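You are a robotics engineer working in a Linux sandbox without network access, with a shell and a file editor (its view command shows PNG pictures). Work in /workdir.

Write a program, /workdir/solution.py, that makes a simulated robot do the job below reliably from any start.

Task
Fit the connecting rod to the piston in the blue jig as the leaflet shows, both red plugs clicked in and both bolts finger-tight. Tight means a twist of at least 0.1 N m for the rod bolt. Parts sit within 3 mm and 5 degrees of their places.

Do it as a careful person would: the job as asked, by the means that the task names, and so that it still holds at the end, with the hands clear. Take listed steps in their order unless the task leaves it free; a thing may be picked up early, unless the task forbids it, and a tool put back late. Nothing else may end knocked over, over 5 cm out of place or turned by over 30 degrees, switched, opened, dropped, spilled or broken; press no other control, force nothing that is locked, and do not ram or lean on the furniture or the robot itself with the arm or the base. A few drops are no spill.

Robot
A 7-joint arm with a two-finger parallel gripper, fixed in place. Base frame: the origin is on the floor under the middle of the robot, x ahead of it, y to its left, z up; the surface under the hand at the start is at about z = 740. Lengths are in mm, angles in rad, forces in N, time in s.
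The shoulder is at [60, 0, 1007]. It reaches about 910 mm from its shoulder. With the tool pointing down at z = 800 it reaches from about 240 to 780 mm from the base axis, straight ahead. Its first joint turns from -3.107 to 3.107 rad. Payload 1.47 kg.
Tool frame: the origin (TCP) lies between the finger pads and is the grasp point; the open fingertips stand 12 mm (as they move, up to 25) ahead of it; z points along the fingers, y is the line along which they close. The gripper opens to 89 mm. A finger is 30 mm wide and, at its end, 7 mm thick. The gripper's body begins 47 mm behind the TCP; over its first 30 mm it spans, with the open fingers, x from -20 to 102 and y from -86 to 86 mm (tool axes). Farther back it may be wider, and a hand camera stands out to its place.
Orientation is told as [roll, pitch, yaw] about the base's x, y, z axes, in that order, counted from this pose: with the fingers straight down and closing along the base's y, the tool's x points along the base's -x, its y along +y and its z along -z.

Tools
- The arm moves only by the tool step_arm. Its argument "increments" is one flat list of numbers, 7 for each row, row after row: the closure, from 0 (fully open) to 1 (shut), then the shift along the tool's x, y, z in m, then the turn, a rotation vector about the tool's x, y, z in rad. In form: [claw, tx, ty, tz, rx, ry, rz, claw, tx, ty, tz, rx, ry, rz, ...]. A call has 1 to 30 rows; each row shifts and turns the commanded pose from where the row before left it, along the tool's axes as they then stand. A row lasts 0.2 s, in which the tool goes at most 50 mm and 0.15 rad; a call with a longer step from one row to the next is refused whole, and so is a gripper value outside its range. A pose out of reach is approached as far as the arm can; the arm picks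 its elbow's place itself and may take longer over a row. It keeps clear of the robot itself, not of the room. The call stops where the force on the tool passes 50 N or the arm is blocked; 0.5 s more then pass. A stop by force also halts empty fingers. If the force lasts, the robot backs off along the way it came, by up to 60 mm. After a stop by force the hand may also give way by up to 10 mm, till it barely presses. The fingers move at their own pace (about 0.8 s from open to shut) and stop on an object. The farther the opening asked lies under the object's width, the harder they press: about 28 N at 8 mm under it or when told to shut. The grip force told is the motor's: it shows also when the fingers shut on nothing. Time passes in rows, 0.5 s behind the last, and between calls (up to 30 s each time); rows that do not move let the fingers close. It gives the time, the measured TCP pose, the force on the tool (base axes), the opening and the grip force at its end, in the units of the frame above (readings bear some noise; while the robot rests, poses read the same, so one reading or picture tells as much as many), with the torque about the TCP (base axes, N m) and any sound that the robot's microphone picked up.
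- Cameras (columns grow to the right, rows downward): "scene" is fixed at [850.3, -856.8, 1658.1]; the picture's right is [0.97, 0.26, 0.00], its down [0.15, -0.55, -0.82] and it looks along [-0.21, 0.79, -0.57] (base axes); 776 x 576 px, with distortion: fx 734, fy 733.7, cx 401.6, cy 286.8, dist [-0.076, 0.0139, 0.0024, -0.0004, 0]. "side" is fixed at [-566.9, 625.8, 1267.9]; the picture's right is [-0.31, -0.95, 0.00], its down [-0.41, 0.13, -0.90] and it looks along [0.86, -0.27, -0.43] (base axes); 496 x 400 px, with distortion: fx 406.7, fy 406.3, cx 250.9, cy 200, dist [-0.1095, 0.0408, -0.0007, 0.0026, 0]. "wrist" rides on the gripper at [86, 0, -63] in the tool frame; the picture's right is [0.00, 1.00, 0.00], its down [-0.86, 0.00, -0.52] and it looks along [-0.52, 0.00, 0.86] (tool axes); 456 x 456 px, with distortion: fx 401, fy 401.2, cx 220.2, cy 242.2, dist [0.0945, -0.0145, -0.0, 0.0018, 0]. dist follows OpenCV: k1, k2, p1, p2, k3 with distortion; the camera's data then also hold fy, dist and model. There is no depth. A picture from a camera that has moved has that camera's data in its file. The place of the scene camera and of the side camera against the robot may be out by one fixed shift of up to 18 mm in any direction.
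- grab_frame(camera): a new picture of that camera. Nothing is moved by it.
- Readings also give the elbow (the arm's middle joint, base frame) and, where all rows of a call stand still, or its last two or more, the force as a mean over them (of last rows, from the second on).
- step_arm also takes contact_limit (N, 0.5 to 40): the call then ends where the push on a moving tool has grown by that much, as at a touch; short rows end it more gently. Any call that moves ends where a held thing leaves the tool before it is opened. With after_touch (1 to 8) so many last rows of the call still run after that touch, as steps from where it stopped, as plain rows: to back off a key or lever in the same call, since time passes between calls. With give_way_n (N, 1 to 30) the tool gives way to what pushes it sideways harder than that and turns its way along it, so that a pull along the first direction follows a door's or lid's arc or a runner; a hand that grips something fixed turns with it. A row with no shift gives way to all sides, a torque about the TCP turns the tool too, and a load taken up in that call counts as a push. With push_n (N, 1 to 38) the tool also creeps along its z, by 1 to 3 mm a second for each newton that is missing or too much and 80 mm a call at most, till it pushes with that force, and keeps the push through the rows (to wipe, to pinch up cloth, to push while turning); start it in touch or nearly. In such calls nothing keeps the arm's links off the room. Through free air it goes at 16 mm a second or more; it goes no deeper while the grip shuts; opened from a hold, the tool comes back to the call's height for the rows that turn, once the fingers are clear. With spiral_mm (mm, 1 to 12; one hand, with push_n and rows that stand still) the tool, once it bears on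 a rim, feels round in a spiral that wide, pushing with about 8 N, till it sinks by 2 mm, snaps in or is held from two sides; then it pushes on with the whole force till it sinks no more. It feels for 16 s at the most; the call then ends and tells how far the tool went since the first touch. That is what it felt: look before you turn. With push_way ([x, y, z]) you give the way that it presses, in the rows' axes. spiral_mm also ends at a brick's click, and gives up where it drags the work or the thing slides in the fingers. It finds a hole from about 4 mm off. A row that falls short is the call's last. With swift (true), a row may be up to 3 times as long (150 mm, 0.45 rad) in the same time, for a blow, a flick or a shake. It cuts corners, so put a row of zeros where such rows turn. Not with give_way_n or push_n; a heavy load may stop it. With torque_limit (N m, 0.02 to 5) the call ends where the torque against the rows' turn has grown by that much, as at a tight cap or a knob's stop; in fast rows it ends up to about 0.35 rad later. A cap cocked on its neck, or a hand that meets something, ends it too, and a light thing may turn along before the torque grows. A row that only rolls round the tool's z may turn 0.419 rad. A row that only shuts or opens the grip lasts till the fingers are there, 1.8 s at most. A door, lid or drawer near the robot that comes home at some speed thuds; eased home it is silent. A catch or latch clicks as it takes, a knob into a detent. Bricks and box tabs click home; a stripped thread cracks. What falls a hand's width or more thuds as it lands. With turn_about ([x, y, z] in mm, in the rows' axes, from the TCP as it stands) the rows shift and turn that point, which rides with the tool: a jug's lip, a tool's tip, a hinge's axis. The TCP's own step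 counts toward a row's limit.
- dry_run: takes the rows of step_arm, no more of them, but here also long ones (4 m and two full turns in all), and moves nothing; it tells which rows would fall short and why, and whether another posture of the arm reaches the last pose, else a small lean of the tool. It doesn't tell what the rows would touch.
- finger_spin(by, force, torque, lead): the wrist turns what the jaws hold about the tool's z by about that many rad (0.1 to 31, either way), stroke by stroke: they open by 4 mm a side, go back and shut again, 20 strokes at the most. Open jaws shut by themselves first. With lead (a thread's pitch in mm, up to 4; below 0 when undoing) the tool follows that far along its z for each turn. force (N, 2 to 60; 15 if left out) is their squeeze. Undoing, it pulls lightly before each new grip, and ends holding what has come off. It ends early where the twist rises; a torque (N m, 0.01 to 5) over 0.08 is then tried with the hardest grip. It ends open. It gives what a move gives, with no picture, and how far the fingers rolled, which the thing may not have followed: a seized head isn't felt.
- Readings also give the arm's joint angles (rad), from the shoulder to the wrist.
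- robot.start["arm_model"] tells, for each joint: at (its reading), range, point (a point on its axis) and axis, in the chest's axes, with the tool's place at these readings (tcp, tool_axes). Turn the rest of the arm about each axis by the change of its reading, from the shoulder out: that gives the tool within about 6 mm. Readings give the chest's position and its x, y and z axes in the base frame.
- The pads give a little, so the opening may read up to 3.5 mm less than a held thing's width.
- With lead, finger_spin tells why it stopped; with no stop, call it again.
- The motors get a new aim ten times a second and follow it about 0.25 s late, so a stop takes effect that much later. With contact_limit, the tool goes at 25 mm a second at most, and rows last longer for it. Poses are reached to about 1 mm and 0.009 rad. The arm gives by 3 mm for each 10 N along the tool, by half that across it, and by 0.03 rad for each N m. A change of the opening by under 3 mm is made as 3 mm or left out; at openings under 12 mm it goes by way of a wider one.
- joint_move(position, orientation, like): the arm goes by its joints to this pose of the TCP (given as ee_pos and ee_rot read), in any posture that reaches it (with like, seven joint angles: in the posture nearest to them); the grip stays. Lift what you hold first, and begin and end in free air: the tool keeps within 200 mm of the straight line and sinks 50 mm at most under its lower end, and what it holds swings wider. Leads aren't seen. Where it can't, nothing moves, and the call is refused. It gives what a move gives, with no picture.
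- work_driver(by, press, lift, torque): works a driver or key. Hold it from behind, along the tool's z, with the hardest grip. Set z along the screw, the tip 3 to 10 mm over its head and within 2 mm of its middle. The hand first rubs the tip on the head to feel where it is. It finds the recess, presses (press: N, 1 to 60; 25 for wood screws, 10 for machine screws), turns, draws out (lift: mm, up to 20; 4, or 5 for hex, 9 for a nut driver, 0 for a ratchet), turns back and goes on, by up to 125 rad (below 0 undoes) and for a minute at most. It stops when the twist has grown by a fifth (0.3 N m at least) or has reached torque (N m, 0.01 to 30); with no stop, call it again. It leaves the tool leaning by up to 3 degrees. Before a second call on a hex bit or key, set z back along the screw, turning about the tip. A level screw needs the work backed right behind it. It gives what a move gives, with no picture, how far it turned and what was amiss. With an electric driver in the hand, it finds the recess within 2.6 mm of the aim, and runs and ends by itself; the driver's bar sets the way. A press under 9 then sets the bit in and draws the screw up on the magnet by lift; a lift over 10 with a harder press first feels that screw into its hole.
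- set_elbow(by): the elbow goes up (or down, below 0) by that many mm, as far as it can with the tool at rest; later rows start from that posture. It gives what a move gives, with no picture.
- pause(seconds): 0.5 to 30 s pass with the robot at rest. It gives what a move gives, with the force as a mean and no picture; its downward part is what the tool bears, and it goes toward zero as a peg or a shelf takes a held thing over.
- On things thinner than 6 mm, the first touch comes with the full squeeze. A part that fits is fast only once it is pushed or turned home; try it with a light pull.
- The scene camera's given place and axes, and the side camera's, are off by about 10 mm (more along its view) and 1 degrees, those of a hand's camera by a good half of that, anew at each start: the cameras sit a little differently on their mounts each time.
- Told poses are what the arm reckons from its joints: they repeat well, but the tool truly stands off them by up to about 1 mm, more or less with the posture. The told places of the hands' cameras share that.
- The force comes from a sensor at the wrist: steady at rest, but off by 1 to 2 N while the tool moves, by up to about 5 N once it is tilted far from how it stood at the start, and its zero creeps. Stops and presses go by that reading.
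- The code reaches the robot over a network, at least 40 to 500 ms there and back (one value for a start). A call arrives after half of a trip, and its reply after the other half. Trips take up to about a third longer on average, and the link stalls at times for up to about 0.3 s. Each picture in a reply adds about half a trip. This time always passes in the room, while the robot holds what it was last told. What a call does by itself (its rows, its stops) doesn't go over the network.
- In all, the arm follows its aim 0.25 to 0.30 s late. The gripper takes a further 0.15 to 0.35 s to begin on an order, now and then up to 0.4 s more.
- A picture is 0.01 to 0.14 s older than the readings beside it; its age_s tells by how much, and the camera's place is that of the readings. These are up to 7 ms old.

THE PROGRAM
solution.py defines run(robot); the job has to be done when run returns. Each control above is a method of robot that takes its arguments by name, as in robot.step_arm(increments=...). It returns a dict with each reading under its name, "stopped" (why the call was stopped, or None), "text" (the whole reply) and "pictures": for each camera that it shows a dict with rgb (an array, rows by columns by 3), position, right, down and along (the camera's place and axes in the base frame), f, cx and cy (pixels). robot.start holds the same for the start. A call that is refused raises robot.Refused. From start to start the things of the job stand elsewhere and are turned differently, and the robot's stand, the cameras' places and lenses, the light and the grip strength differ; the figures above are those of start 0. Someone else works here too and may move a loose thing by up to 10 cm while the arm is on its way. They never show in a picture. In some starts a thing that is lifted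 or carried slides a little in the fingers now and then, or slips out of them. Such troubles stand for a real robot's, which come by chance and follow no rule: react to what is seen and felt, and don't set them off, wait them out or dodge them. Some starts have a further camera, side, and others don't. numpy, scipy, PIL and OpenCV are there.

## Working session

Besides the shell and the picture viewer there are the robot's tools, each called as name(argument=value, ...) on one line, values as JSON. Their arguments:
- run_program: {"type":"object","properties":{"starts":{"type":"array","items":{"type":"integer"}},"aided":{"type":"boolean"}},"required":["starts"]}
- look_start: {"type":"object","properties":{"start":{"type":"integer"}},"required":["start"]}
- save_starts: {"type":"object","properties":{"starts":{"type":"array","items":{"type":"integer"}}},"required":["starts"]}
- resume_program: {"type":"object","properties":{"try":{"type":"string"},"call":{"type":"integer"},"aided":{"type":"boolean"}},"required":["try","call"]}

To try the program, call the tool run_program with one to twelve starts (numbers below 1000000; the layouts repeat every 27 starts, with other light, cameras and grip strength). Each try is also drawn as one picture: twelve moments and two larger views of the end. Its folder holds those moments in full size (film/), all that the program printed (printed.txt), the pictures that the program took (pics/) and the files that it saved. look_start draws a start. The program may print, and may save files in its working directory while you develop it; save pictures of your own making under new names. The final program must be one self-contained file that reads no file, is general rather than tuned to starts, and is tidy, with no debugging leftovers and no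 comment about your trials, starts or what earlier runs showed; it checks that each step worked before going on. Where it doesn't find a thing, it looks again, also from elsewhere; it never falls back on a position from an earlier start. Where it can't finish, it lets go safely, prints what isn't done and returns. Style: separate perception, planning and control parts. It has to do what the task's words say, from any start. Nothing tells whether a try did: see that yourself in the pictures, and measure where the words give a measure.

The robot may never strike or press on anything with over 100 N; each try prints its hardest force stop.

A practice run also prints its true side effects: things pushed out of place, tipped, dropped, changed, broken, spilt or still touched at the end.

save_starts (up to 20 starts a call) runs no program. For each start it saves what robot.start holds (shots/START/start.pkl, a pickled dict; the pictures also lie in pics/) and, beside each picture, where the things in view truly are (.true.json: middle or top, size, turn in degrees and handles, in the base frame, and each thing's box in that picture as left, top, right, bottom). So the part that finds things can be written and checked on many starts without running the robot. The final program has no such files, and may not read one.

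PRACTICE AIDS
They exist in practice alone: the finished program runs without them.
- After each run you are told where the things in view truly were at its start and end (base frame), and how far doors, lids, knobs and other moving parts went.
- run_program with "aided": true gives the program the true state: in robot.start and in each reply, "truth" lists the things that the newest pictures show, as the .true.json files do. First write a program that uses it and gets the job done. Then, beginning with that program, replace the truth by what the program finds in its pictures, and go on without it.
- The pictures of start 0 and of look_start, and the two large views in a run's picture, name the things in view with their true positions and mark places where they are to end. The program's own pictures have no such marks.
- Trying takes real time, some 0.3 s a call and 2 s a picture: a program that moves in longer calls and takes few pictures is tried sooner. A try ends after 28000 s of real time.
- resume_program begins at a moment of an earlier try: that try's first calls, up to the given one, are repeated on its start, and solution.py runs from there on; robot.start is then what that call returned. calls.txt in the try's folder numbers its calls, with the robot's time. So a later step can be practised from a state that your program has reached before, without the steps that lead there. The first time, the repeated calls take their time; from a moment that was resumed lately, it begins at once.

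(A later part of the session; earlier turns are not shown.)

```bash
cd /workdir && cat src/q1_arm.py; sed -n 1,400p src/p4_grasp.py
```

```text
# ======================================================================================
# Control
# ======================================================================================

class Setback(Exception):
    """A step did not go as planned."""


class Arm:
    """Moves the robot. `aim` is the pose that it was last told to take, `T` the one it measures."""

    FULLY_OPEN, SWEEP = 88.8, 2.1

    def __init__(self, robot):
        self.robot, self.kinematics, self.clicks, self.bumped = robot, Kinematics(robot.start), 0, False
        self._note(robot.start)
        self.aim, self.asked = self.T, self.opening

    def _note(self, reply):
        self.T = pose(reply["ee_pos"], Rotation.from_euler("xyz", reply["ee_rot"]).as_matrix() @ TOOL_DOWN)
        self.q = np.array(reply["joint angles"])
        self.force = np.array(reply.get("mean force", reply["contact_force"]))
        self.opening, self.stopped = reply["opening"], reply.get("stopped")
        sounds = [line for line in reply.get("text", "").splitlines() if line.startswith("heard")]
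        self.clicks += any("snap" in sound or "click" in sound for sound in sounds)

    def _step(self, rows, **options):
        closure = float(np.clip(1 - self.asked / self.FULLY_OPEN, 0, 1))
        try:
            self._note(self.robot.step_arm(increments=[float(v) for row in rows for v in (closure, *row)], **options))
        except self.robot.Refused as refusal:
            raise Setback(f"a move was refused ({refusal})")

    @staticmethod
    def _row(start, end):
        D = inv(start) @ end
        return np.concatenate([D[:3, 3] / 1000, rotvec(D[:3, :3])])

    def rest(self, rows=3):
        self._step([np.zeros(6)] * rows)

    def set_jaws(self, opening):
        self.asked = opening
        self.rest(1)

    def slide(self, goal, step, touch):
        """Goes straight to the goal, by step mm a row, or till the force has grown by touch; tells if it got there."""
        start = self.aim
        distance, angle = gap(start, goal)
        count = max(1, math.ceil(distance / step), math.ceil(angle / (0.008 * step)))
        path = [between(start, goal, i / count) for i in range(count + 1)]
        rows = [self._row(a, b) for a, b in zip(path, path[1:])]
        for first in range(0, count, 30):
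            self._step(rows[first:first + 30], contact_limit=touch)
            if self.stopped:
                share = np.dot(self.T[:3, 3] - start[:3, 3], goal[:3, 3] - start[:3, 3]) / max(distance, 1e-6) ** 2
                on_line = "measured one" not in self.stopped and distance > 200 * angle
                self.aim = between(start, goal, share) if on_line else self.T
                return False
        self.aim = goal
        return True

    def shift(self, by, step, touch):
        return self.slide(shifted(self.aim, by), step, touch)

    def true_up(self):
        """Takes out what the tool, at rest in free air, stands off its aim."""
        distance, angle = gap(self.T, self.aim)
        if (distance > 0.8 or angle > 0.012) and distance < 8 and angle < 0.1:
            self._step([self._row(self.T, self.aim), np.zeros(6), np.zeros(6)])

    def feel_in(self, way, force, spiral):
        """Presses along the way, and feels round in a spiral for the hole."""
        self._step([np.zeros(6)] * 5, push_n=force, spiral_mm=spiral, push_way=(way @ self.aim[:3, :3]).tolist())
        self.aim = self.T

    def roll_to(self, reading, step, **options):
        """Rolls the tool about its z till the last joint has that reading."""
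        angle = reading - self.q[6]
        count = max(1, math.ceil(abs(angle) / step))
        self._step([[0, 0, 0, 0, 0, angle / count]] * count, **options)
        self.aim = self.T

    def screw(self, width, torque, strokes):
        """Runs a head of that width down by long rolls of the wrist; tells whether the twist rose to the torque."""
        opening, reading, tight = self.asked, self.q[6], False
        for _ in range(strokes):
            self.roll_to(-self.SWEEP, 0.41)
            self.set_jaws(width - 2)
            self.roll_to(self.SWEEP, 0.25, torque_limit=0.5 * torque)
            bears = self.stopped
            self.set_jaws(opening)
            if bears:
                self.roll_to(0, 0.41)
                self._note(self.robot.finger_spin(by=2, force=15, lead=0.05, torque=torque))
                tight = "torque asked for" in (self.stopped or "")
                self.set_jaws(opening)
                if tight:
                    break
        self.roll_to(reading, 0.41)
        return tight

    def swing(self, goal, posture, stride=1.0):
        """Goes by the joints to the posture, in legs short enough to keep to the checked way."""
        start = self.q
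        count = max(1, math.ceil(np.max(np.abs(posture - start) * [1, 1, 1, 1, 1, 1, 0.6]) / stride))
        for i in range(1, count + 1):
            q = start + (posture - start) * i / count
            T = goal if i == count else self.kinematics.forward(q)[0][0]
            angles = Rotation.from_matrix(T[:3, :3] @ TOOL_DOWN).as_euler("xyz")
            try:
                self._note(self.robot.joint_move(position=T[:3, 3].tolist(), orientation=angles.tolist(),
                                                 like=q.tolist()))
            except self.robot.Refused as refusal:
                if stride < 0.3:
                    raise Setback(f"the arm found no way ({refusal})")
                return self.swing(goal, posture, stride / 2)
            self.aim = self.T if self.stopped else T
            if self.stopped:
                self._halt()

    def _halt(self):
        self.bumped = self.bumped or "force" in self.stopped
        raise Setback(f"the arm was stopped on its way ({self.stopped.split(';')[0]})")

    def travel(self, bodies, goal, posture, load=None):
        """Goes to the goal by a way that keeps clear of the bodies."""
        router = Router(Space(self.kinematics, bodies), round(self.opening, 0), load)
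        legs = router.route(self.q, self.aim, posture, goal)
        if legs is None:
            raise Setback("there is no free way for the arm")
        for T, q, straight in legs:
            if not straight:
                self.swing(T, q)
            elif not self.slide(T, 5.0, 12):
                self._halt()

    def picture(self, mount):
        self.rest(2)
        view = View(self.robot.grab_frame(camera="wrist")["pictures"]["wrist"], self.T, self.opening)
        view.T = view.told @ mount
        return view


AS_IT_IS = np.eye(4)[None]


class Holds:
    """Poses of the tool in a part's frame, with the jaws' width and a cost for each.

    The holds of a family differ only in how far the jaws stand to one side.
    """

    def __init__(self, T, width, cost=0.0, family=0):
        self.T = np.asarray(T, float).reshape(-1, 4, 4)
        self.width, self.cost, self.family = (np.broadcast_to(v, len(self.T)) for v in (width, cost, family))

    def __len__(self):
        return len(self.T)

    def __getitem__(self, index):
        return Holds(self.T[index], self.width[index], self.cost[index], self.family[index])

    def best_of_each_family(self, costs):
        order = np.argsort(costs)
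        order = order[np.isfinite(costs[order])]
        return order[np.unique(self.family[order], return_index=True)[1]]


@functools.lru_cache(None)
def holds_of(kind):
    """All the holds that the grips of a kind of part allow."""
    found = []
    families = [(grip, tilt, side) for grip in kind.grips for tilt in grip.tilts for side in (1, -1)]
    for family, (grip, tilt, side) in enumerate(families):
        R = frame_from(turn(grip.across * tilt) @ grip.toward, side * grip.across)
        slide, depth = grid(grip.slides, grip.depths).T[:, :, None]
        slide = slide * side
        sideways, _, ahead = ((grip.contacts - grip.anchor) @ R).T
        inside = np.minimum(np.minimum(14.5 - np.abs(sideways - slide), depth - 1 - ahead), 34 + ahead - depth)
        cover = np.clip(inside / 2, 0, 1)
        share = cover.sum(1) / grip.need
        off_middle = np.abs((cover * (sideways - slide)).sum(1)) / np.maximum(cover.sum(1), 1e-6)
        off_anchor = np.abs((cover * sideways).sum(1)) / np.maximum(cover.sum(1), 1e-6)
        cost = grip.cost + 2.5 * np.maximum(1 - share, 0) + 0.02 * off_middle + grip.centring * off_anchor
        behind = np.max((depth - 1 - ahead) * (inside > 0) * (np.abs(sideways - slide) < 12), axis=1)
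        cost += 0.4 * shortfall(behind, grip.reserve)
        poses = np.array([pose(grip.anchor + R @ [s, 0, d - fingertip(grip.width)], R)
                          for s, d in zip(slide[:, 0], depth[:, 0])])
        loose = np.all([blades(grip.width + 1.8).clearance(poses @ pose(grip.margin * by), [Body(kind.mesh, np.eye(4))], 1) > 0.1
                        for by in ((X, -X, Z) if grip.margin else [Z])], axis=0)
        found += [(poses[i], grip.width, cost[i], 20 * family + i % len(grip.depths))
                  for i in np.flatnonzero(loose & (share > 0.4))]
    return Holds(*map(np.array, zip(*found)))


class Seat:
    """Where a part is to go, or lies: its pose, the way it goes in, and the lengths that this run may have.

    Each option is a gap short of the pose at which the jaws may let go, how much wider
    than the part they then stand, and a cost.
    """

    def __init__(self, kind, T, way=-Z, runs=(45, 14), options=((0, 13, 0), (0, 7, 0.6), (0, 4, 1.2)), steepest=rad(66)):
        self.kind, self.T, self.way, self.runs = kind, T, way, runs
        self.options, self.steepest = options, steepest

    def short(self, gap):
        return shifted(self.T, -self.way * gap)


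class Visit:
    """How the hand comes to a seat and leaves it.

    `tool` is its pose at the seat, `loaded` the pose clear of the seat with the part,
    `empty` that without it; each has its posture.
    """

    def __init__(self, hold, width, opening, gap, tool, loaded, empty):
        self.hold, self.width, self.opening, self.gap = hold, width, opening, gap
        (self.tool, self.q), (self.loaded, self.loaded_q), (self.empty, self.empty_q) = tool, loaded, empty

    def shift(self, by):
        self.tool, self.loaded, self.empty = (shifted(T, by) for T in (self.tool, self.loaded, self.empty))


class Station:
    """What each of the holds costs at a seat, in each of the part's like poses."""

    def __init__(self, space, seat, holds, alike=None):
        self.space, self.seat, self.holds = space, seat, holds
        self.alike = seat.kind.alike if alike is None else alike
        poses = (seat.T @ self.alike @ holds.T[:, None]).reshape(-1, 4, 4)
        widths = np.repeat(holds.width, len(self.alike))
        tilt = np.arccos(np.clip(-poses[:, 2, 2], -1, 1))
        cost, self.option = np.full(len(poses), np.inf), np.zeros(len(poses), int)
        possible = (tilt < seat.steepest) & space.kinematics.in_reach(poses)
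        for width in np.unique(widths):
            for number, (gap, spread, extra) in enumerate(seat.options):
                index = np.flatnonzero(possible & (widths == width) & (cost > extra + 0.3))
                found = extra + self._crowding(poses[index], gap, float(width), float(min(width + spread, 88)))
                better = found < cost[index]
                cost[index[better]], self.option[index[better]] = found[better], number
        poses[:, :3, 3] -= np.array(seat.options)[self.option, :1] * seat.way
        index = np.flatnonzero(np.isfinite(cost))
        self.q = np.zeros((len(poses), 7))
        self.q[index], strain = space.postures(poses[index])
        cost[index] += strain
        if seat.runs[0] > 100:
            ends = poses[index]
            ends[:, :3, 3] -= seat.runs[0] * seat.way
            q, reached = space.kinematics.refine(ends, self.q[index])
            cost[index] += 1.5 * (~reached | ~space.kinematics.within_limits(q) | (space.of_arm(q, 5) < 3))
        cost += 0.6 * tilt + 0.35 * tilt ** 2 + 0.6 * np.abs(poses[:, 2, 1])
        self.poses, self.cost = poses, cost.reshape(len(holds), len(self.alike))

    def _crowding(self, poses, gap, width, opening):
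        cost, blade, body, runs = np.zeros(len(poses)), self.space.of_blades, self.space.of_bulk, self.seat.runs
        for clearance, back, jaws, least, ample, weight in (
                (blade, gap, opening, 0.6, 2.5, 0.25), (body, gap, opening, 2.4, 10, 0.07), (blade, gap, width, 0.6, 2.5, 0.2),
                (body, max(runs[-1], gap), width, 2.4, 8, 0.05), (body, runs[0], width, -np.inf, 5, 0.2)):
            index = np.flatnonzero(np.isfinite(cost))
            there = poses[index]
            there[:, :3, 3] -= back * self.seat.way
            found = clearance(there, jaws, ample)
            cost[index] += np.where(found > least, weight * (ample - found), np.inf)
        return cost

    @property
    def least(self):
        return self.cost.min(1)

    def visit(self, h):
        """The cheapest visit with hold h; None if its way in or out is barred, and then it is struck off."""
        variant = int(np.argmin(self.cost[h]))
        i = h * len(self.alike) + variant
        seat, tool, q, width = self.seat, self.poses[i], self.q[i], float(self.holds.width[h])
        gap, spread, _ = seat.options[self.option[i]]
        opening = min(width + spread, 88)

        def first_free(space, jaws, shifts):
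            ends = ((shifted(tool, by), space.line(q, tool, shifted(tool, by), jaws, least=1.5)) for by in shifts)
            return next((end for end in ends if end[1] is not None), None)

        loaded = first_free(self.space, width, [-seat.way * max(run - gap, 5) for run in seat.runs])
        beside = Space(self.space.kinematics, [*self.space.bodies, Body(seat.kind.mesh, seat.short(gap))])
        empty = loaded and first_free(beside if spread else self.space, opening,
                                      [way * length for length in (45, 22, 9) for way in (-tool[:3, 2], -seat.way, Z)])
        if empty:
            return Visit(self.alike[variant] @ self.holds.T[h], width, opening, gap, (tool, q), loaded, empty)
        self.cost[h, variant] = np.inf
        return None


def cheapest(stations, extra):
    """The least cost of one hold at all the stations, and its visit to each; or infinity and None."""
    for _ in range(120):
        total = extra + sum(station.least for station in stations)
        if not np.isfinite(total).any():
            break
        h = int(np.argmin(total))
        visits = [station.visit(h) for station in stations]
        if all(visits):
            return total[h], visits
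    return np.inf, None


def visit_with(space, seat, holds, alike=None):
    """The cheapest visit to the seat with any of the holds, or None."""
    _, visits = cheapest([Station(space, seat, holds, alike)], holds.cost)
    return visits and visits[0]
```

```bash
cd /workdir && cat dev.py mk.sh roll.py sum.py ed.py; grep -n "fingers" src/d1_view.py
```

```text
# ---- development only ----
import pickle,json,time,traceback,sys
LOG=open('log.txt','w'); SHOTS=[]; G={'J':np.eye(4),'calls':0,'clock':0,'depth':0}; START={}; T00=time.time()
np.set_printoptions(precision=2,suppress=True,linewidth=170)
def L(*a): print('  '*G['depth']+' '.join(map(str,a)),file=LOG,flush=True)
def rel(J,T):
    D=inv(J)@T; return '%s r%s'%(D[:3,3].round(1),np.degrees(rotvec(D[:3,:3])).round(1))
def at(p): return apply(inv(G['J']),p).round(1)
def desc(T):
    D=inv(G['J'])@T; return '%s tilt %.0f lean %.0f cam %.0f'%(D[:3,3].round(1),np.degrees(np.arccos(np.clip(-D[2,2],-1,1))),np.degrees(np.arcsin(D[2,1])),np.degrees(heading(D[:3,0])))
def pdesc(p): return '%s %s %s %.2f'%(p.kind.name,at(p.T[:3,3]),'lying' if p.lying else 'z%s'%(G['J'][:3,:3].T@p.T[:3,2]).round(2),p.share)
def wrap(owner,name,after=None,before=None,nest=False):
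    f=getattr(owner,name) if owner else globals()[name]
    def g(*a,**k):
        pre=before(*a,**k) if before else None
        G['depth']+=nest; t=time.process_time()
        try: r=f(*a,**k)
        finally: G['depth']-=nest
        G['dt']=time.process_time()-t
        try: after and after(r,pre,*a,**k)
        except SystemError: raise
        except Exception as e: L('log error',name,repr(e))
        return r
    setattr(owner,name,g) if owner else globals().__setitem__(name,g)
def shot(v,_,arm,mount):
    f=sys._getframe(2); tag=[]
    while f and len(tag)<2:
        if f.f_code.co_name not in('picture','<listcomp>','g','tour','close_look'): tag.append(f.f_code.co_name)
        f=f.f_back
    v.tag='%d %s'%(len(SHOTS),' '.join(tag)); v.n=len(SHOTS)
    SHOTS.append(dict(jpg=cv2.imencode('.png',v.rgb)[1],lens=dict(f=v.focal[0],fy=v.focal[1],cx=v.centre[0],cy=v.centre[1],dist=v.dist,position=v.told[:3,3],right=v.told[:3,0],down=v.told[:3,1],along=v.told[:3,2]),tag=v.tag,tool=v.tool,opening=v.opening,mount=mount,truth=G.get('truth'),call=G['calls'],
        bodies=[(next(k for k,m in MESHES.items() if m is b.mesh),b.T) for b in G['lookout'].scene.bodies()] if G.get('lookout') and G['lookout'].scene else [], load=G.get('handler') and G['handler'].load and (G['handler'].load.kind.name,G['handler'].load.hold)))
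MESHES={'jig':JIG,'piston':PISTON,'stand':STAND,'wide':WIDE_BOARD,'narrow':NARROW_BOARD,'leaflet':LEAFLET,**{k.name:k.mesh for k in STOCK}}
def N(): return '[c%d p%d]'%(G['calls'],len(SHOTS)-1)
def st(a): return '%s F%s op %.1f %s'%(at(a.T[:3,3]),(a.force@G['J'][:3,:3]).round(1),a.opening,(a.stopped or '').split(': ')[-1][:45])
wrap(Arm,'picture',shot)
def noted(r,_,a,reply):
    G['clock']=reply.get('clock',0); G['moment']=reply.get('moment')
    for l in reply.get('text','').split('\n'):
        if l.startswith('heard'): L('***',l,N())
wrap(Arm,'_note',noted)
wrap(Arm,'slide',lambda r,_,a,goal,step,touch: r or L('touch',touch,st(a),'to go %.1f'%gap(a.T,goal)[0],N()))
wrap(Arm,'feel_in',lambda r,p,a,way,f,s: L('spiral',f,s,'moved',((a.T[:3,3]-p)@G['J'][:3,:3]).round(1),st(a),N()),lambda a,*k:a.T[:3,3])
wrap(Arm,'screw',lambda r,_,a,*k: L('screw',r,G.get('rolled'),st(a),N()))
wrap(Arm,'roll_to',lambda r,_,a,*k,**o: o and L('stroke q7 %.2f'%a.q[6],st(a),G.get('moment')))
wrap(Arm,'true_up',lambda r,p,a: (p[0]>.8 or p[1]>.012) and L('true_up %.1f %.3f -> %.1f %.3f'%(*p,*gap(a.T,a.aim))),lambda a:gap(a.T,a.aim))
wrap(Router,'route',lambda r,_,*a: (r is None or G['dt']>1.5) and L('route',''.join('L' if l[2] else 'J' for l in r) if r else None,'%.0fs'%G['dt']))
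wrap(Lookout,'__init__',lambda r,_,s,a: G.update(lookout=s)); wrap(Handler,'__init__',lambda r,_,s,*a: G.update(handler=s))
wrap(Scene,'__init__',lambda r,_,s,jig: G.update(J=jig))
wrap(None,'calibrated',lambda r,_,m,j,V,*a: L('cal',rel(j,r[1]),'mount',rel(np.eye(4),r[0]),len(V)))
wrap(Scene,'chart_fixtures',lambda r,_,s,V: L('fixtures',*['%s %s'%(k,at(b.T[:3,3]).round()[:2]) for k,b in s.fixtures.items()],'%.0fs'%G['dt']))
wrap(Scene,'review',lambda r,p,s,V: L('review',len(V),'new:','; '.join(pdesc(x) for x in s.loose if x not in p),'doubts',[at(x).round()[:2].tolist() for x in r],'lacking',[k.name for k in s.lacking()],'%.0fs'%G['dt'],N()),lambda s,V:list(s.loose),True)
wrap(Scene,'confirm',lambda r,p,s,part,V: L('confirm',r,pdesc(part),'by %.1f mm %.1f deg'%tuple(np.array(part.kind.misfit(p,part.T))*[1,57.3]),N()),lambda s,part,V:part.T)
wrap(Lookout,'search',None,lambda s,k,around=None: L('search',k and k.name,None if around is None else at(around)),True)
for n_ in('by_grips','anyhow'): wrap(Transfer,n_,lambda r,_,t,n_=n_: L('plan' if n_=='by_grips' else 'ROUGH',r and (desc(r[0].tool),'w %.1f op %.0f'%(r[0].width,r[0].opening),'' if r[1] is t.place.seat else 'STAGE %s'%at(r[1].T[:3,3])),'%.0fs'%G['dt']))
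wrap(None,'plan_shove',lambda r,*a: L('SHOVE',pdesc(a[2]),r and (desc(r[1]),r[0].opening,(r[3]@G['J'][:3,:2]).round()),'%.0fs'%G['dt']))
wrap(Handler,'pick',lambda r,p,h,part,V,v: L('picked op %.1f refit %.1f mm %.1f deg'%(h.arm.opening,*np.array(part.kind.misfit(inv(v.hold),inv(h.load.hold)))*[1,57.3]),N()),lambda h,part,*a:part.T)
wrap(Handler,'carry',lambda v,_,h,seat: L('carried',desc(v.tool),'gap',v.gap,'op',v.opening,N()))
wrap(None,'between_pads',lambda r,_,part,view,*a: L('pads %.2f'%r.share,(drift(inv(view.tool)@r.T,inv(view.tool)@part.T,part.mesh.middle)*[1,1,1,57.3,57.3,57.3]).round(1)[::2][:2],'%.1f deg'%(57.3*drift(inv(view.tool)@r.T,inv(view.tool)@part.T,part.mesh.middle)[4]),TR(part.kind,r.middle),'p%d'%view.n))
wrap(None,'common_shift',lambda r,*a: L('jig seen',(r@G['J'][:3,:3]).round(1)))
wrap(Handler,'advance',lambda r,_,h,*a: L('advanced short %.1f'%r,st(h.arm),N()))
wrap(Handler,'leave',lambda r,_,h,*a: L('left',st(h.arm),N()))
wrap(Handler,'recover',None,lambda h: h.load and L('recover',st(h.arm),N()))
wrap(None,'seated',lambda r,_,seat,*a: L('check %.2f'%r.share,rel(pose(seat.T[:3,3],G['J'][:3,:3]),pose(r.T[:3,3],r.T[:3,:3]@seat.T[:3,:3].T@G['J'][:3,:3])),TR(seat.kind,r.middle),N()))
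NAMES={ROD:'connecting rod',CAP:'rod bearing cap',PIN:'gudgeon pin',SHELL:'bearing shell',CORE:'yellow transit core',SLEEVE:'dowel sleeve',PLUG:'red pin plug',BOLT:'rod bolt'}
def TR(kind,p):
    c=[t for t in G.get('truth') or [] if t['name']==NAMES[kind]]
    if not c: return ''
    t=min(c,key=lambda t:np.linalg.norm(t['centre']-p)); return 'true %s tilt %s'%(((t['centre']-p)@G['J'][:3,:3]).round(0),t.get('tilt'))
def FINAL():
    s=G['lookout'].scene
    if s and G.get('seen'): L('FINAL',*['%s %s/%s;'%(n,((t['centre']-p.middle)@G['J'][:3,:3]).round(0).astype(int),t.get('tilt')) for n,p in s.fitted.items() for t in sorted([t for t in G['seen'].get(NAMES[p.kind],[])],key=lambda t:np.linalg.norm(t['centre']-p.middle))[:1] if p.kind in(SHELL,CORE,PIN)])
def fitting(j,name,seat,b):
    G['depth']=0; L('==',name,b,N(),'clock %.0f real %.0f cpu %.0f'%(G['clock'],time.time()-T00,time.process_time()))
    pickle.dump(dict(state=snapshot(j)),open('state_%d.pkl'%G['calls'],'wb'))
def snapshot(j):
    s=j.scene; P=lambda p:(p.kind.name,p.T,p.share,p.lying)
    return dict(jig=s.jig,white=s.white,mount=j.lookout.mount,fixtures={k:b.T for k,b in s.fixtures.items()},loose=[P(p) for p in s.loose],fitted={k:P(p) for k,p in s.fitted.items()},to_do=list(j.to_do),aim=j.arm.aim,asked=j.arm.asked,start=START)
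wrap(Job,'fit',None,fitting,True)
def setback(r,_,s,*a):
    L('!!!',*a,N()); G['fails']=G.get('fails',0)+1
    if 'is to be seen' in a[0] or G['fails']>14: raise SystemError('dev stop')
wrap(Setback,'__init__',setback)
_run=run
def run(robot):
    START.update({k:v for k,v in robot.start.items() if k!='pictures'}); G['truth']=robot.start.get('truth')
    def spy(f):
        def g(**k):
            G['calls']+=1; r=f(**k); G['truth']=r.get('truth',G['truth']); G['rolled']=r.get('fingers rolled')
            for n in {t['name'] for t in r.get('truth') or []}: G.setdefault('seen',{})[n]=[t for t in r['truth'] if t['name']==n]
            return r
        return g
    for n in('step_arm','joint_move','grab_frame','finger_spin'): setattr(robot,n,spy(getattr(robot,n)))
    try:
        if 'RESUME' not in globals(): _run(robot)
        else:
            S=pickle.load(open(RESUME,'rb'))['state']; START.update(S['start']); K={k.name:k for k in STOCK}; G['calls']=int(RESUME.split('_')[-1][:-4])
            r=robot.pause(seconds=.5); robot.start={**S['start'],**r,'pictures':robot.grab_frame(camera='wrist')['pictures']}
            def P(n,*a): return Part(K[n],*a)
            arm=Arm(robot); arm.aim,arm.asked=(S['aim'],S['asked']) if gap(arm.T,S['aim'])[0]<4 else (arm.T,arm.opening); lo=Lookout(arm); lo.mount=S['mount']; lo.camera.T=lo.camera.told@lo.mount; s=lo.scene=Scene(S['jig']); s.white=S['white']
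            s.fixtures={k:Body(MESHES[k.split()[0]],T) for k,T in S['fixtures'].items()}; s.loose=[P(*p) for p in S['loose']]; s.fitted={k:P(*p) for k,p in S['fitted'].items()}
            job=Job(arm,lo); job.to_do={k:v for k,v in job.seats.items() if k in S['to_do'][:STEPS]}; globals().get('experiment',lambda j:0)(job); job.work(); job.withdraw(); print('left',list(job.to_do))
    except SystemError: print('dev stop')
    except Exception as e: L(traceback.format_exc()); print('CRASH',repr(e))
    finally:
        G['depth']=0; FINAL(); L('end',N(),'clock %.0f real %.0f cpu %.0f'%(G['clock'],time.time()-T00,time.process_time()))
        pickle.dump(dict(shots=SHOTS,start=START,jig=G['J'],mount=G['lookout'].mount),open('shots.pkl','wb'))
# mk.sh [RUN CALL [STEPS [experiment.py]]] : dev build, optionally resuming from a saved state
cat src/*.py dev.py > solution.py
if [ -n "$1" ]; then echo "RESUME='$(ls -d /workdir/runs/$1*/state_$2.pkl | tail -1)'; STEPS=${3:-20}" >> solution.py; fi
if [ -n "$4" ]; then cat $4 >> solution.py; fi
python -m pyflakes solution.py 2>/dev/null | head
# roll.py RUN.. : true tilt of the lower shell after each step
import sys,glob,pickle,re,numpy as np
for a in sys.argv[1:]:
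  for f in sorted(glob.glob(f'/workdir/runs/{a}*/shots.pkl')):
    try: d=pickle.load(open(f,'rb')); log=open(f.replace('shots.pkl','log.txt')).read()
    except Exception: continue
    J=d['jig']; steps=[(int(c),n) for n,c in re.findall(r'== (.*?) [\d.]+ \[c(\d+)',log)]; out={}
    for s in d['shots']:
        step=[n for c,n in steps if c<s['call']]
        for t in s['truth'] or []:
            p=(np.array(t['centre'])-J[:3,3])@J[:3,:3]
            if step and t['name']=='bearing shell' and abs(p[0])<10 and abs(p[1])<10 and 170<p[2]<216:
                v=t['tilt'] if p[2]<196 else 180-t['tilt']; l=out.setdefault(step[-1].replace(' shell','').replace(' bolt',''),[])
                if (p[2]<196 or len(step)>9) and l[-1:]!=[v]: l.append(v)
    if out: print(f.split('/')[-2],' | '.join('%s %s'%(k,' '.join(map(str,v))) for k,v in out.items()))
# sum.py RUNPREFIX : anomalies of each try
import sys,glob,re
for d in sorted(sum((glob.glob(f'/workdir/runs/{a}*') for a in sys.argv[1:]),[]),key=lambda d:(d.split('/')[-1][:3],int(re.findall(r'start(\d+)',d)[0]))):
    try: ls=open(d+'/log.txt').read().splitlines()
    except OSError: continue
    st=int(re.findall(r'start(\d+)',d)[0]); print('#',d.split('/')[-1],'L%d'%(st%27)); step=''
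    for l in ls:
        s=l.strip()
        if s.startswith('=='): step=' '.join(s.split('[')[0].split()[1:-1])
        elif s.startswith(('!!!','ROUGH','SHOVE','FINAL','end','Trace','search')) or ('***' in s and 'snap' not in s) or 'Error' in s: print('  ',step+':' if s[:3] not in('FIN','end') else '',re.sub(r'\s+',' ',s)[:170])
def sub(f,a,b,n=1):
    f=f if '/' in f or f.endswith('.py') else [x for x in __import__('glob').glob('/workdir/src/'+f+'_*.py')][0]
    s=open(f).read(); assert a in s,(f,a); open(f,'w').write(s.replace(a,b) if n==0 else s.replace(a,b,n))
def cut(f,a,b,new):
    """replace from a up to (not including) b; b=None: to the end"""
    f=f if '/' in f or f.endswith('.py') else [x for x in __import__('glob').glob('/workdir/src/'+f+'_*.py')][0]
    s=open(f).read(); i=s.index(a); j=len(s) if b is None else s.index(b,i+1); open(f,'w').write(s[:i]+new+s[j:])
18:        self.fingers = [] if tool is None else fingers(tool, opening)
27:        view.T, view.fingers = tool @ inv(self.tool) @ self.T, fingers(tool, self.opening)
32:        seen[seen] = ~self.hidden(points[seen], [*bodies, *self.fingers])
```

```bash
cd /workdir && export OMP_NUM_THREADS=1 OPENBLAS_NUM_THREADS=1; grep -n "UPSIDE_DOWN =\|HALF_TURN =\|Z_TO_X =\|UPSIDE_DOWN," src/a_geom.py; ls runs | tail -40 | tr '\n' ' '; python roll.py 037 038 039 040 041 042 043 044 045
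```

```text
122:Z_TO_X = spin(Y, np.pi / 2)
123:HALF_TURN = spin(Z, np.pi)
124:UPSIDE_DOWN = spin(X, np.pi)
031_start44 031_start45 031_start47 031_start48 031_start49 031_start50 031_start51 031_start52 031_start53 032_start1 033_start0 033_start2 033_start4 034_start10 034_start11 034_start3 034_start5 034_start6 034_start7 034_start8 034_start9 035_start8 036_start8 037_start8 038_start8 039_start8 040_start8 041_start8 042_start8 043_start8 044_start13 044_start15 044_start16 044_start18 044_start9 045_start13 045_start15 045_start16 045_start18 045_start9 040_start8 rear  | front 
045_start13 lower 2 | core 2 | upper 2 5 | cap 5 | rear 5 6 | front 6 7
045_start15 lower 4 | core 4 | upper 4 | cap 4 5 | rear 5 6 | front 6 7
045_start16 upper 8 | cap 8 | rear 8 | front 8
045_start18 lower 6 3 | core 3 9 | upper 9 8 | cap 8 | rear 8 9 | front 9 10
```

```bash
cd /workdir && sed -n 1,60p src/d1_view.py; cat lib.py
```

```text
# ======================================================================================
# Perception
# ======================================================================================

class View:
    """One picture, with its lens and the place of its camera."""

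    def __init__(self, picture, tool=None, opening=None):
        self.rgb = picture["rgb"]
        self.focal = np.array([picture["f"], picture.get("fy", picture["f"])])
        self.centre = np.array([picture["cx"], picture["cy"]])
        self.dist = np.array(picture.get("dist", np.zeros(5)), float)
        self.size = np.array(self.rgb.shape[1::-1])
        axes = np.array([picture["right"], picture["down"], picture["along"]]).T
        self.told = pose(picture["position"], Rotation.from_matrix(axes).as_matrix())
        self.T = self.told
        self.tool, self.opening = tool, opening
        self.fingers = [] if tool is None else fingers(tool, opening)

    @property
    def position(self):
        return self.T[:3, 3]

    def moved(self, tool):
        """The same camera with the tool at another pose, to tell what it would see from there."""
        view = copy.copy(self)
        view.T, view.fingers = tool @ inv(self.tool) @ self.T, fingers(tool, self.opening)
        return view

    def sees(self, points, bodies, border=12):
        seen = self.within(self.project(points), border)
        seen[seen] = ~self.hidden(points[seen], [*bodies, *self.fingers])
        return seen

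    def gradients(self):
        smooth = cv2.GaussianBlur(self.rgb.astype(np.float32), (0, 0), 0.7)
        return [cv2.Scharr(smooth, -1, *d, scale=1 / 32) for d in ((1, 0), (0, 1))]

    def tints(self):
        """Logarithms of red over green and of blue over green; dark pixels count as grey."""
        logs = np.log(cv2.GaussianBlur(self.rgb.astype(np.float32), (0, 0), 0.8) + 12)
        return logs[..., [0, 2]] - logs[..., 1:2]

    def pixels(self, local):
        """Pixels of points that are given in the camera's frame."""
        flat = np.clip(local[..., :2] / np.maximum(local[..., 2:], 1.0), -1.3, 1.3)
        x, y = flat[..., 0], flat[..., 1]
        k1, k2, p1, p2 = self.dist[:4]
        rr = x * x + y * y
        gain = 1 + rr * (k1 + rr * k2)
        bent = np.stack([x * gain + 2 * p1 * x * y + p2 * (rr + 2 * x * x),
                         y * gain + 2 * p2 * x * y + p1 * (rr + 2 * y * y)], -1)
        return bent * self.focal + self.centre

    def project(self, points):
        return self.pixels(apply(inv(self.T), points))

    def within(self, uv, border=2):
# offline development helpers
import time,json,pickle,sys,glob,os
ORDER=sorted(glob.glob('/workdir/src/*.py'))
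exec(compile(''.join(open(n).read() for n in ORDER),'ALL','exec'))
exec(open('/workdir/truthlib.py').read())
from mont import mont
np.set_printoptions(precision=2,suppress=True,linewidth=170)
def views_of(f,D=np.eye(4)):
    V=[]
    for s in pickle.load(open(f,'rb')):
        if 'wrist' in s['pictures']:
            d=s['pose']; v=View(s['pictures']['wrist'],pose(d['ee_pos'],Rotation.from_euler('xyz',d['ee_rot']).as_matrix()@TOOL_DOWN),d['opening']); v.T=v.told@D; v.tag=s.get('tag'); V.append(v)
    return V
def bgr(v,g=.75): return np.clip(255*(v.rgb[...,::-1]/255.)**g,0,255).astype(np.uint8)
def overlay(v,bodies,others=(),size=640,crop=True,pad=12,draw=True):
    os_=[Outline(v,b,[*others,*[x for x in bodies if x is not b]]) for b in bodies]
    uv=np.concatenate([o.uv for o in os_]) if crop else np.array([[pad,pad],v.size-pad])
    if not len(uv): uv=np.array([[pad,pad],v.size-pad])
    c=(uv.min(0)+uv.max(0))/2; r=(uv.max(0)-uv.min(0)).max()/2+pad; s=size/(2*r)
    g=-1 if v.T[2,1]>0 else 1
    M=np.array([[g*s,0,size/2-g*s*c[0]],[0,g*s,size/2-g*s*c[1]]])
    im=cv2.warpAffine(bgr(v),M,(size,size),flags=cv2.INTER_CUBIC)
    if draw:
      for o in os_:
        for p in o.uv@M[:,:2].T+M[:,2]: cv2.circle(im,(int(p[0]*8),int(p[1]*8)),7,(0,255,0),-1,cv2.LINE_AA,3)
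    return im
def load(run):
    f=sorted(glob.glob(f'/workdir/runs/{run}*/shots.pkl'))[-1]; d=pickle.load(open(f,'rb')); V=[]
    for s in d['shots']:
        v=View({**s['lens'],'rgb':cv2.imdecode(s['jpg'],1)},s['tool'],s['opening']); v.T=v.told@d.get('mount',s['mount']); v.tag=s['tag']; v.truth=s.get('truth'); V.append(v)
    return d,V
KINDS={k.name:k for k in STOCK}
def scene_of(st):
    J,F,P=pickle.load(open(f'/workdir/v/scene_{st}.pkl','rb')); M={'stand':STAND,'wide board':WIDE_BOARD,'narrow board':NARROW_BOARD,'leaflet':LEAFLET}
    fixed={n:Body(M[n],T) for n,T in F.items()}; fixed.update(jig=Body(JIG,J),piston=Body(PISTON,J),room=Body(ROOM,J))
    parts=[Part(KINDS[n],T) for n,T in P if apply(inv(J),T[:3,3])[0]>-400 and apply(inv(J),T[:3,3])[0]<610][:11]+[Part(ROD,F['stand']@pose([0,0,STAND_HEIGHT]))]
    for p in parts:
        T=laid_down(p,J[2,3],rad(25),3.5)
        if T is not None: p.T,p.lying=T,True
    return Kinematics(pickle.load(open(f'/workdir/shots/{st}/start.pkl','rb'))),J,fixed,parts
def desc(T,jig):
    L=inv(jig)@T; return 'tilt %2.0f lean %3.0f cam %4.0f'%(np.degrees(np.arccos(np.clip(-L[2,2],-1,1))),np.degrees(np.arcsin(L[2,1])),np.degrees(heading(L[:3,0])))
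def state_at(st,name):
    K,jig,fixed,parts=scene_of(st); done=[]
    for n,seat in assembly(jig).items():
        c=[p for p in parts if p.kind is seat.kind]
        if seat.kind is SHELL: c.sort(key=lambda p:-p.T[2,2]*seat.T[2,2])
        if seat.kind is PLUG: c.sort(key=lambda p:-p.T[:3,2]@seat.T[:3,2])
        parts.remove(c[0])
        if n==name: return jig,Space(K,[*fixed.values(),*parts,*done]),c[0],seat
        done.append(Part(seat.kind,seat.T))
def plan_transfer(space,jig,part,seat,b):
    t=Transfer(space,jig,part,seat,b); return t.has_way_in and (t.by_grips() or t.anyhow())
MESHES={'jig':JIG,'piston':PISTON,'stand':STAND,'wide':WIDE_BOARD,'narrow':NARROW_BOARD,'leaflet':LEAFLET}
def restore(run,call):
    S=pickle.load(open(sorted(glob.glob(f'/workdir/runs/{run}*/state_{call}.pkl'))[-1],'rb'))['state']; s=Scene(S['jig']); s.white=S['white']
    s.fixtures={k:Body(MESHES[k.split()[0]],T) for k,T in S['fixtures'].items()}; s.loose=[Part(KINDS[p[0]],*p[1:]) for p in S['loose']]; s.fitted={k:Part(KINDS[p[0]],*p[1:]) for k,p in S['fitted'].items()}
    return Kinematics(S['start']),s
def nearest_piece(bodies,T,op,J):
    o=[]
    for nm,b in zip(('blades','links','body','camera','wrist'),[blades(op),*bulk(op)]):
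        P=apply(T,b.centres); D=np.array([x.mesh.distance(apply(inv(x.T),P),80)-b.radii for x in bodies]); i,j=np.unravel_index(D.argmin(),D.shape)
        o.append('%s %.1f ball %s r%d at %s'%(nm,D.min(),b.centres[j].round(),b.radii[j],apply(inv(J),P[j]).round()))
    return '\n'.join(o)
```

```bash
cd /workdir && grep -n "FINGER\b\|fingers(" src/*.py; cat src/p4c_transfer.py | sed -n 1,120p; grep -n "def plan_shove" -A62 src/p4b_rough.py
```

```text
src/c_models.py:238:FINGER = Mesh([prism([(0, -50), (22, -50), (12.5, -43), (12.5, -18), (7.2, -17), (7.2, 0), (0, 0)], -15.4, 15.4)])
src/c_models.py:241:def fingers(tool, opening):
src/c_models.py:242:    return [Body(FINGER, tool @ side @ pose((0, opening / 2, fingertip(opening)))) for side in (np.eye(4), HALF_TURN)]
src/d1_view.py:18:        self.fingers = [] if tool is None else fingers(tool, opening)
src/d1_view.py:27:        view.T, view.fingers = tool @ inv(self.tool) @ self.T, fingers(tool, self.opening)
src/p4b_rough.py:148:        self.opening, self.bodies = opening, fingers(np.eye(4), opening)
def clear_spots(space, jig, radius):
    """Places on the bench, the roomiest first, where a part can be set down to take it anew."""
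    places = grid(span(-300, 560, 20), span(BENCH[0, 1] + 45, BENCH[1, 1] - 70, 15), [0])
    spots, things = apply(jig, places), [body for body in space.bodies if body.mesh is not ROOM]

    def room_at(height, cap):
        return np.min([body.mesh.distance(apply(inv(body.T), spots + Z * height), cap) for body in things], axis=0)

    reach = np.linalg.norm((spots - space.kinematics.shoulder)[:, :2], axis=1)
    merit = (room_at(15, 70) / 70 + np.minimum(room_at(130, 170), WALL - places[:, 1]) / 170 - np.abs(reach - 470) / 250
             + np.minimum(places[:, 1] - BENCH[0, 1], 100) / 120 + np.minimum(BENCH[1, 0] - places[:, 0], 150) / 200)
    merit[room_at(8, 80) < radius + 10] = -np.inf
    while np.isfinite(merit.max()):
        spot = spots[np.argmax(merit)]
        yield spot
        merit[np.linalg.norm(spots - spot, axis=1) < 90] = -np.inf


def stages(space, spot, kind, rests, all_round=False):
    """Poses that lay a part on the spot, clear of all else, in each of the rests and turned every way that matters."""
    skin = load_of(kind, np.eye(4))
    for rest, yaw in itertools.product(rests, span(0, 330, 30)):
        if all_round or abs(rest[2, 2]) < 0.99 or yaw < (1 if kind.lathed else 180):
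            T = spin(Z, rad(yaw)) @ rest
            T = shifted(T, spot - [*apply(T, kind.mesh.middle)[:2], apply(T, kind.mesh.corners)[:, 2].min()])
            if skin.clearance(shifted(T, 6 * Z)[None], space.bodies, 5)[0] > 4:
                yield T


class Transfer:
    """Plans how a part gets to its seat.

    A plan is the visit that picks the part up and the seat to bring it to: its own, or one on the bench
    from which it can be taken in a better way. The bolder the plan, the more the choice is left to chance.
    """

    REGRASP_COST, DEAD_END_COST = 2.0, 30.0

    def __init__(self, space, jig, part, seat, boldness):
        self.space, self.part, self.boldness, self.holds = space, part, boldness, holds_of(part.kind)
        self.spots = list(itertools.islice(clear_spots(space, jig, min(part.mesh.radius, 50)), 4))
        self.place = self._station(seat)
        self.to_place = self.holds.cost + self.place.least
        self.has_way_in = np.isfinite(self.to_place.min())
        self.laying = [(drop, spread, 0.15 * drop + extra) for drop in part.kind.drops
                       for spread, extra in ((13, 0), (7, 0.6), (4, 1.2))]

    def _station(self, seat):
        station = Station(self.space, seat, self.holds)
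        station.cost += self.boldness * DICE.random((self.holds.family.max() + 1, len(station.alike)))[self.holds.family]
        return station

    def by_grips(self):
        """A plan with the grips that are known for the kind of part, or None."""
        kind, holds = self.part.kind, self.holds
        pick = self._station(Seat(kind, upright(self.part), runs=(165, 60, 14) if kind is ROD else (45, 14)))
        best, visits = cheapest([pick, self.place], holds.cost)
        plan, to_pick = visits and (visits[0], self.place.seat), holds.cost + pick.least
        if not np.isfinite(to_pick.min()) or best < self.REGRASP_COST + 0.5 * to_pick.min() + self.to_place.min():
            return plan
        if plan and kind is ROD:
            return plan
        first = Station(self.space, pick.seat, holds[holds.best_of_each_family(to_pick)])
        cost, staged = self._by_way_of_bench(first, kind.rests, best, self._few(self.to_place), options=self.laying)
        if cost > self.DEAD_END_COST and not kind.lathed:
            first = Station(self.space, pick.seat, holds[np.isfinite(to_pick)])
            staged = self._by_way_of_bench(first, kind.rests, cost, self._in_two_steps(), options=self.laying)[1] or staged
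        return staged or plan

    def anyhow(self):
        """A plan with any hold that gets the part out of a tight place, or None."""
        part, holds = self.part, rough_holds(self.space, self.part)
        if not len(holds):
            return None
        source = Seat(part.kind, part.T, runs=(45, 14, 5), options=[(0, 4, 0)], steepest=rad(100))
        return self._by_way_of_bench(Station(self.space, source, holds, AS_IT_IS), [pose(R=part.T[:3, :3])], np.inf,
                                     self._few(self.to_place), options=[(0, 4, 0), (3, 4, 1), (7, 4, 2)],
                                     steepest=rad(100))[1]

    def _few(self, costs):
        """The best hold of each family, at these costs."""
        return Holds(self.holds.T, self.holds.width, costs)[self.holds.best_of_each_family(costs)]

    def _from_stage(self, T, holds):
        """The least cost of taking the part from where it is laid at T, and on to its seat, with one of the holds."""
        return self.REGRASP_COST + np.min(Station(self.space, Seat(self.part.kind, T), holds).least + holds.cost)

    def _in_two_steps(self):
        """The holds, with their costs, that bring the part to its seat at once or by way of the bench."""
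        kind, holds, costs, direct = self.part.kind, self.holds, self.to_place, self._few(self.to_place)
        for T in (T for spot in self.spots[:1] for T in stages(self.space, spot, kind, kind.rests)):
            onward = self._from_stage(T, direct)
            if np.isfinite(onward):
                laid = Station(self.space, Seat(kind, T, options=self.laying), holds).least
                costs = np.minimum(costs, onward + 0.5 * (holds.cost + laid))
        return Holds(holds.T, holds.width, costs)[np.isfinite(costs)]

    def _by_way_of_bench(self, first, rests, best, second, **manner):
        """The cost and the plan with a hold of the first station, a rest and a second hold; or best and None."""
        space, kind, plan = self.space, self.part.kind, None
        for spot in self.spots:
            for T in stages(space, spot, kind, rests, first.alike is AS_IT_IS):
                there = Station(space, Seat(kind, T, **manner), first.holds, first.alike)
                if np.isfinite(there.least).any():
                    dead_end = self.DEAD_END_COST if T[2, :3] @ upright(self.part)[2, :3] > 0.9 else np.inf
                    onward = min(self._from_stage(T, second), dead_end) + self.boldness * DICE.random()
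                    if onward + 0.5 * np.min(there.least + first.least + first.holds.cost) < best:
                        cost, visits = cheapest([first, there], first.holds.cost)
                        if onward + 0.5 * cost < best:
                            best, plan = onward + 0.5 * cost, (visits[0], there.seat)
            if best < second.cost.min() + 7 or len(second) > 400 and best < self.DEAD_END_COST:
                break
        return best, plan
180:def plan_shove(space, part, shifts, pushers):
181-    """A straight move of one of the pushers that moves the part by one of the shifts, or None.
182-
183-    It is given as the pusher, the tool's pose and posture at the start, and the shift.
184-    """
185-    skin, tried = apply(part.T, thinned(part.mesh.points, part.mesh.radius / 8)), []
186-
187-    def bite(pusher, poses):
188-        local = (skin - poses[:, None, :3, 3]) @ poses[:, :3, :3]
189-        return -np.min([body.mesh.distance(apply(inv(body.T), local), 12).min(1) for body in pusher.bodies], axis=0)
190-
191-    def judge(poses, pusher, by):
192-        way, sway = unit(by), pusher.sway * np.cross(unit(by), Z)
193-        needed = max(17 * way, pusher.shortest * by, key=np.linalg.norm)
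194-        faults, costs = np.mean([pusher.crowding(space, shifted(poses, share * needed)) for share in (0, 0.5, 1)], 0)
195-        onward = sum(pusher.crowding(space, shifted(poses, share * by))[0] for share in (0.7, 1.05))
196-        bites = np.min([bite(pusher, shifted(poses, (6 + pusher.sway) * way + side * sway)) for side in (1, -1)], 0)
197-        faults = 2 * faults + shortfall(-bite(pusher, poses), pusher.sway - 1) + shortfall(bites, pusher.firm)
198-        return faults, costs - bites + np.sqrt(onward)
199-
200-    def unlike_the_others(by):
201-        return all(np.linalg.norm(by - other) > 0.4 * np.linalg.norm(other) for other in tried)
202-
203-    for by in itertools.islice(filter(unlike_the_others, shifts), 5):
204-        tried.append(by)
205-        for pusher in pushers:
206-            way, length = unit(by), np.linalg.norm(by) + pusher.sway
207-            poses = climb(space, pusher.starts(part, way), pusher.nose, lambda poses: judge(poses, pusher, by), 40)[:10]
208-            starts = [(T, q) for T, q, cost in zip(poses, *space.postures(poses)) if np.isfinite(cost)]
209-            for run, (T, q) in itertools.product(np.arange(length, max(14, pusher.shortest * length), -3), starts):
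210-                if space.line(q, T, shifted(T, run * way), pusher.opening, pusher.load) is not None:
211-                    return pusher, T, q, run * way
212-    return None
213-
214-
```

```bash
cd /workdir && cat pics.py; grep -n "==\|check" runs/045_start16*/log.txt | sed -n 12,40p | cut -c1-150
```

```text
# pics.py RUN n n n ... [-o] : montage of program pictures (with -o: model overlay; -z: zoom on load/last body)
exec(open('/workdir/lib.py').read())
a=[x for x in sys.argv[2:] if x[0]!='-']; fl=[x for x in sys.argv[2:] if x[0]=='-']
f=sorted(glob.glob(f'/workdir/runs/{sys.argv[1]}*/shots.pkl'))[-1]; d=pickle.load(open(f,'rb')); ims=[]
M={'jig':JIG,'piston':PISTON,'stand':STAND,'wide':WIDE_BOARD,'narrow':NARROW_BOARD,'leaflet':LEAFLET,**{k.name:k.mesh for k in STOCK}}
for n in a:
    s=d['shots'][int(n)]; v=View({**s['lens'],'rgb':cv2.imdecode(s['jpg'],1)},s['tool'],s['opening']); v.T=v.told@s['mount']
    B=[Body(M[k],T) for k,T in s['bodies']]+([Body(M[s['load'][0]],v.tool@inv(s['load'][1]))] if s['load'] else [])
    z=[x[2:] for x in fl if x.startswith('-z')]
    if z:
        c=[b for b in B if b.mesh is M[z[0]]]; b=min(c,key=lambda b:np.linalg.norm(v.project(b.middle)-v.centre))
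        im=overlay(v,[b],[x for x in B if x is not b]+v.fingers,size=400,pad=30,draw='-o' in fl)
    else: im=overlay(v,B,v.fingers,size=456,crop=False,draw='-o' in fl)
    cv2.putText(im,s['tag'],(4,14),0,.45,(0,255,255),1); ims.append(im)
w=min(len(ims),3 if len(ims) in(5,6,9) else 4)
while len(ims)%w: ims.append(ims[0]*0)
if os.path.exists('v/a.png'): os.remove('v/a.png')
cv2.imwrite('v/a.png',np.vstack([np.hstack(ims[i:i+w]) for i in range(0,len(ims),w)]))
99:== lower shell 0.5 [c354 p71] clock 900 real 2266 cpu 1091
108:== lower shell 1.0 [c379 p75] clock 965 real 2323 cpu 1097
119:  check 0.54 [ 0.6 -0.4 -0. ] r[-1.1 -0.1  0.5]  [c415 p82]
120:== core 0.0 [c415 p82] clock 1050 real 2406 cpu 1104
138:  check 0.50 [ 0.1 -0.3 -0.1] r[-0.  -0.1  0.2]  [c476 p93]
139:  check 0.51 [ 0.1 -0.3 -0.2] r[-0.  -0.   0.2]  [c482 p95]
140:== upper shell 0.0 [c482 p95] clock 1203 real 2537 cpu 1115
149:== upper shell 0.5 [c508 p99] clock 1267 real 2593 cpu 1118
159:  check 0.67 [-0.1 -0.4 -0.1] r[-0.4  0.2 -0.2] true [ 1. -2. -1.] tilt 172 [c541 p106]
160:== cap 0.0 [c541 p106] clock 1337 real 2666 cpu 1121
168:== cap 0.5 [c576 p115] clock 1400 real 2739 cpu 1138
181:  check 0.66 [0.6 0.  0.1] r[ 0.1 -0.3  0.4] true [ 0. -0. -0.] tilt 0 [c609 p123]
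182:  check 0.63 [ 0.8 -0.4 -0.4] r[ 0.  -1.  -0.9] true [ 1.  0. -1.] tilt 84 [c616 p125]
183:== rear bolt 0.0 [c616 p125] clock 1494 real 2870 cpu 1141
200:  check 0.49 [ 0.4 -0.5  5.3] r[-0.3  0.   0. ] true [ 0. -0. -1.] tilt 0 [c715 p142]
211:  check 0.56 [0.6 0.4 0.3] r[-0.2  0.3  0. ] true [ 0. -0. -1.] tilt 0 [c761 p145]
212:== front bolt 0.0 [c761 p145] clock 1902 real 3456 cpu 1265
222:  check 0.56 [-0.4 -0.1  5.3] r[-0.4  0.3  0. ] true [-0.  0. -1.] tilt 0 [c800 p153]
233:  check 0.55 [0.1 0.2 0.6] r[-0.1  0.2  0. ] true [ 0.  0. -1.] tilt 0 [c845 p156]
```

```bash
cd /workdir && export OMP_NUM_THREADS=1 OPENBLAS_NUM_THREADS=1; python pics.py 045_start16 81 82 105 106 -zshell
```

```text
(no output)
```

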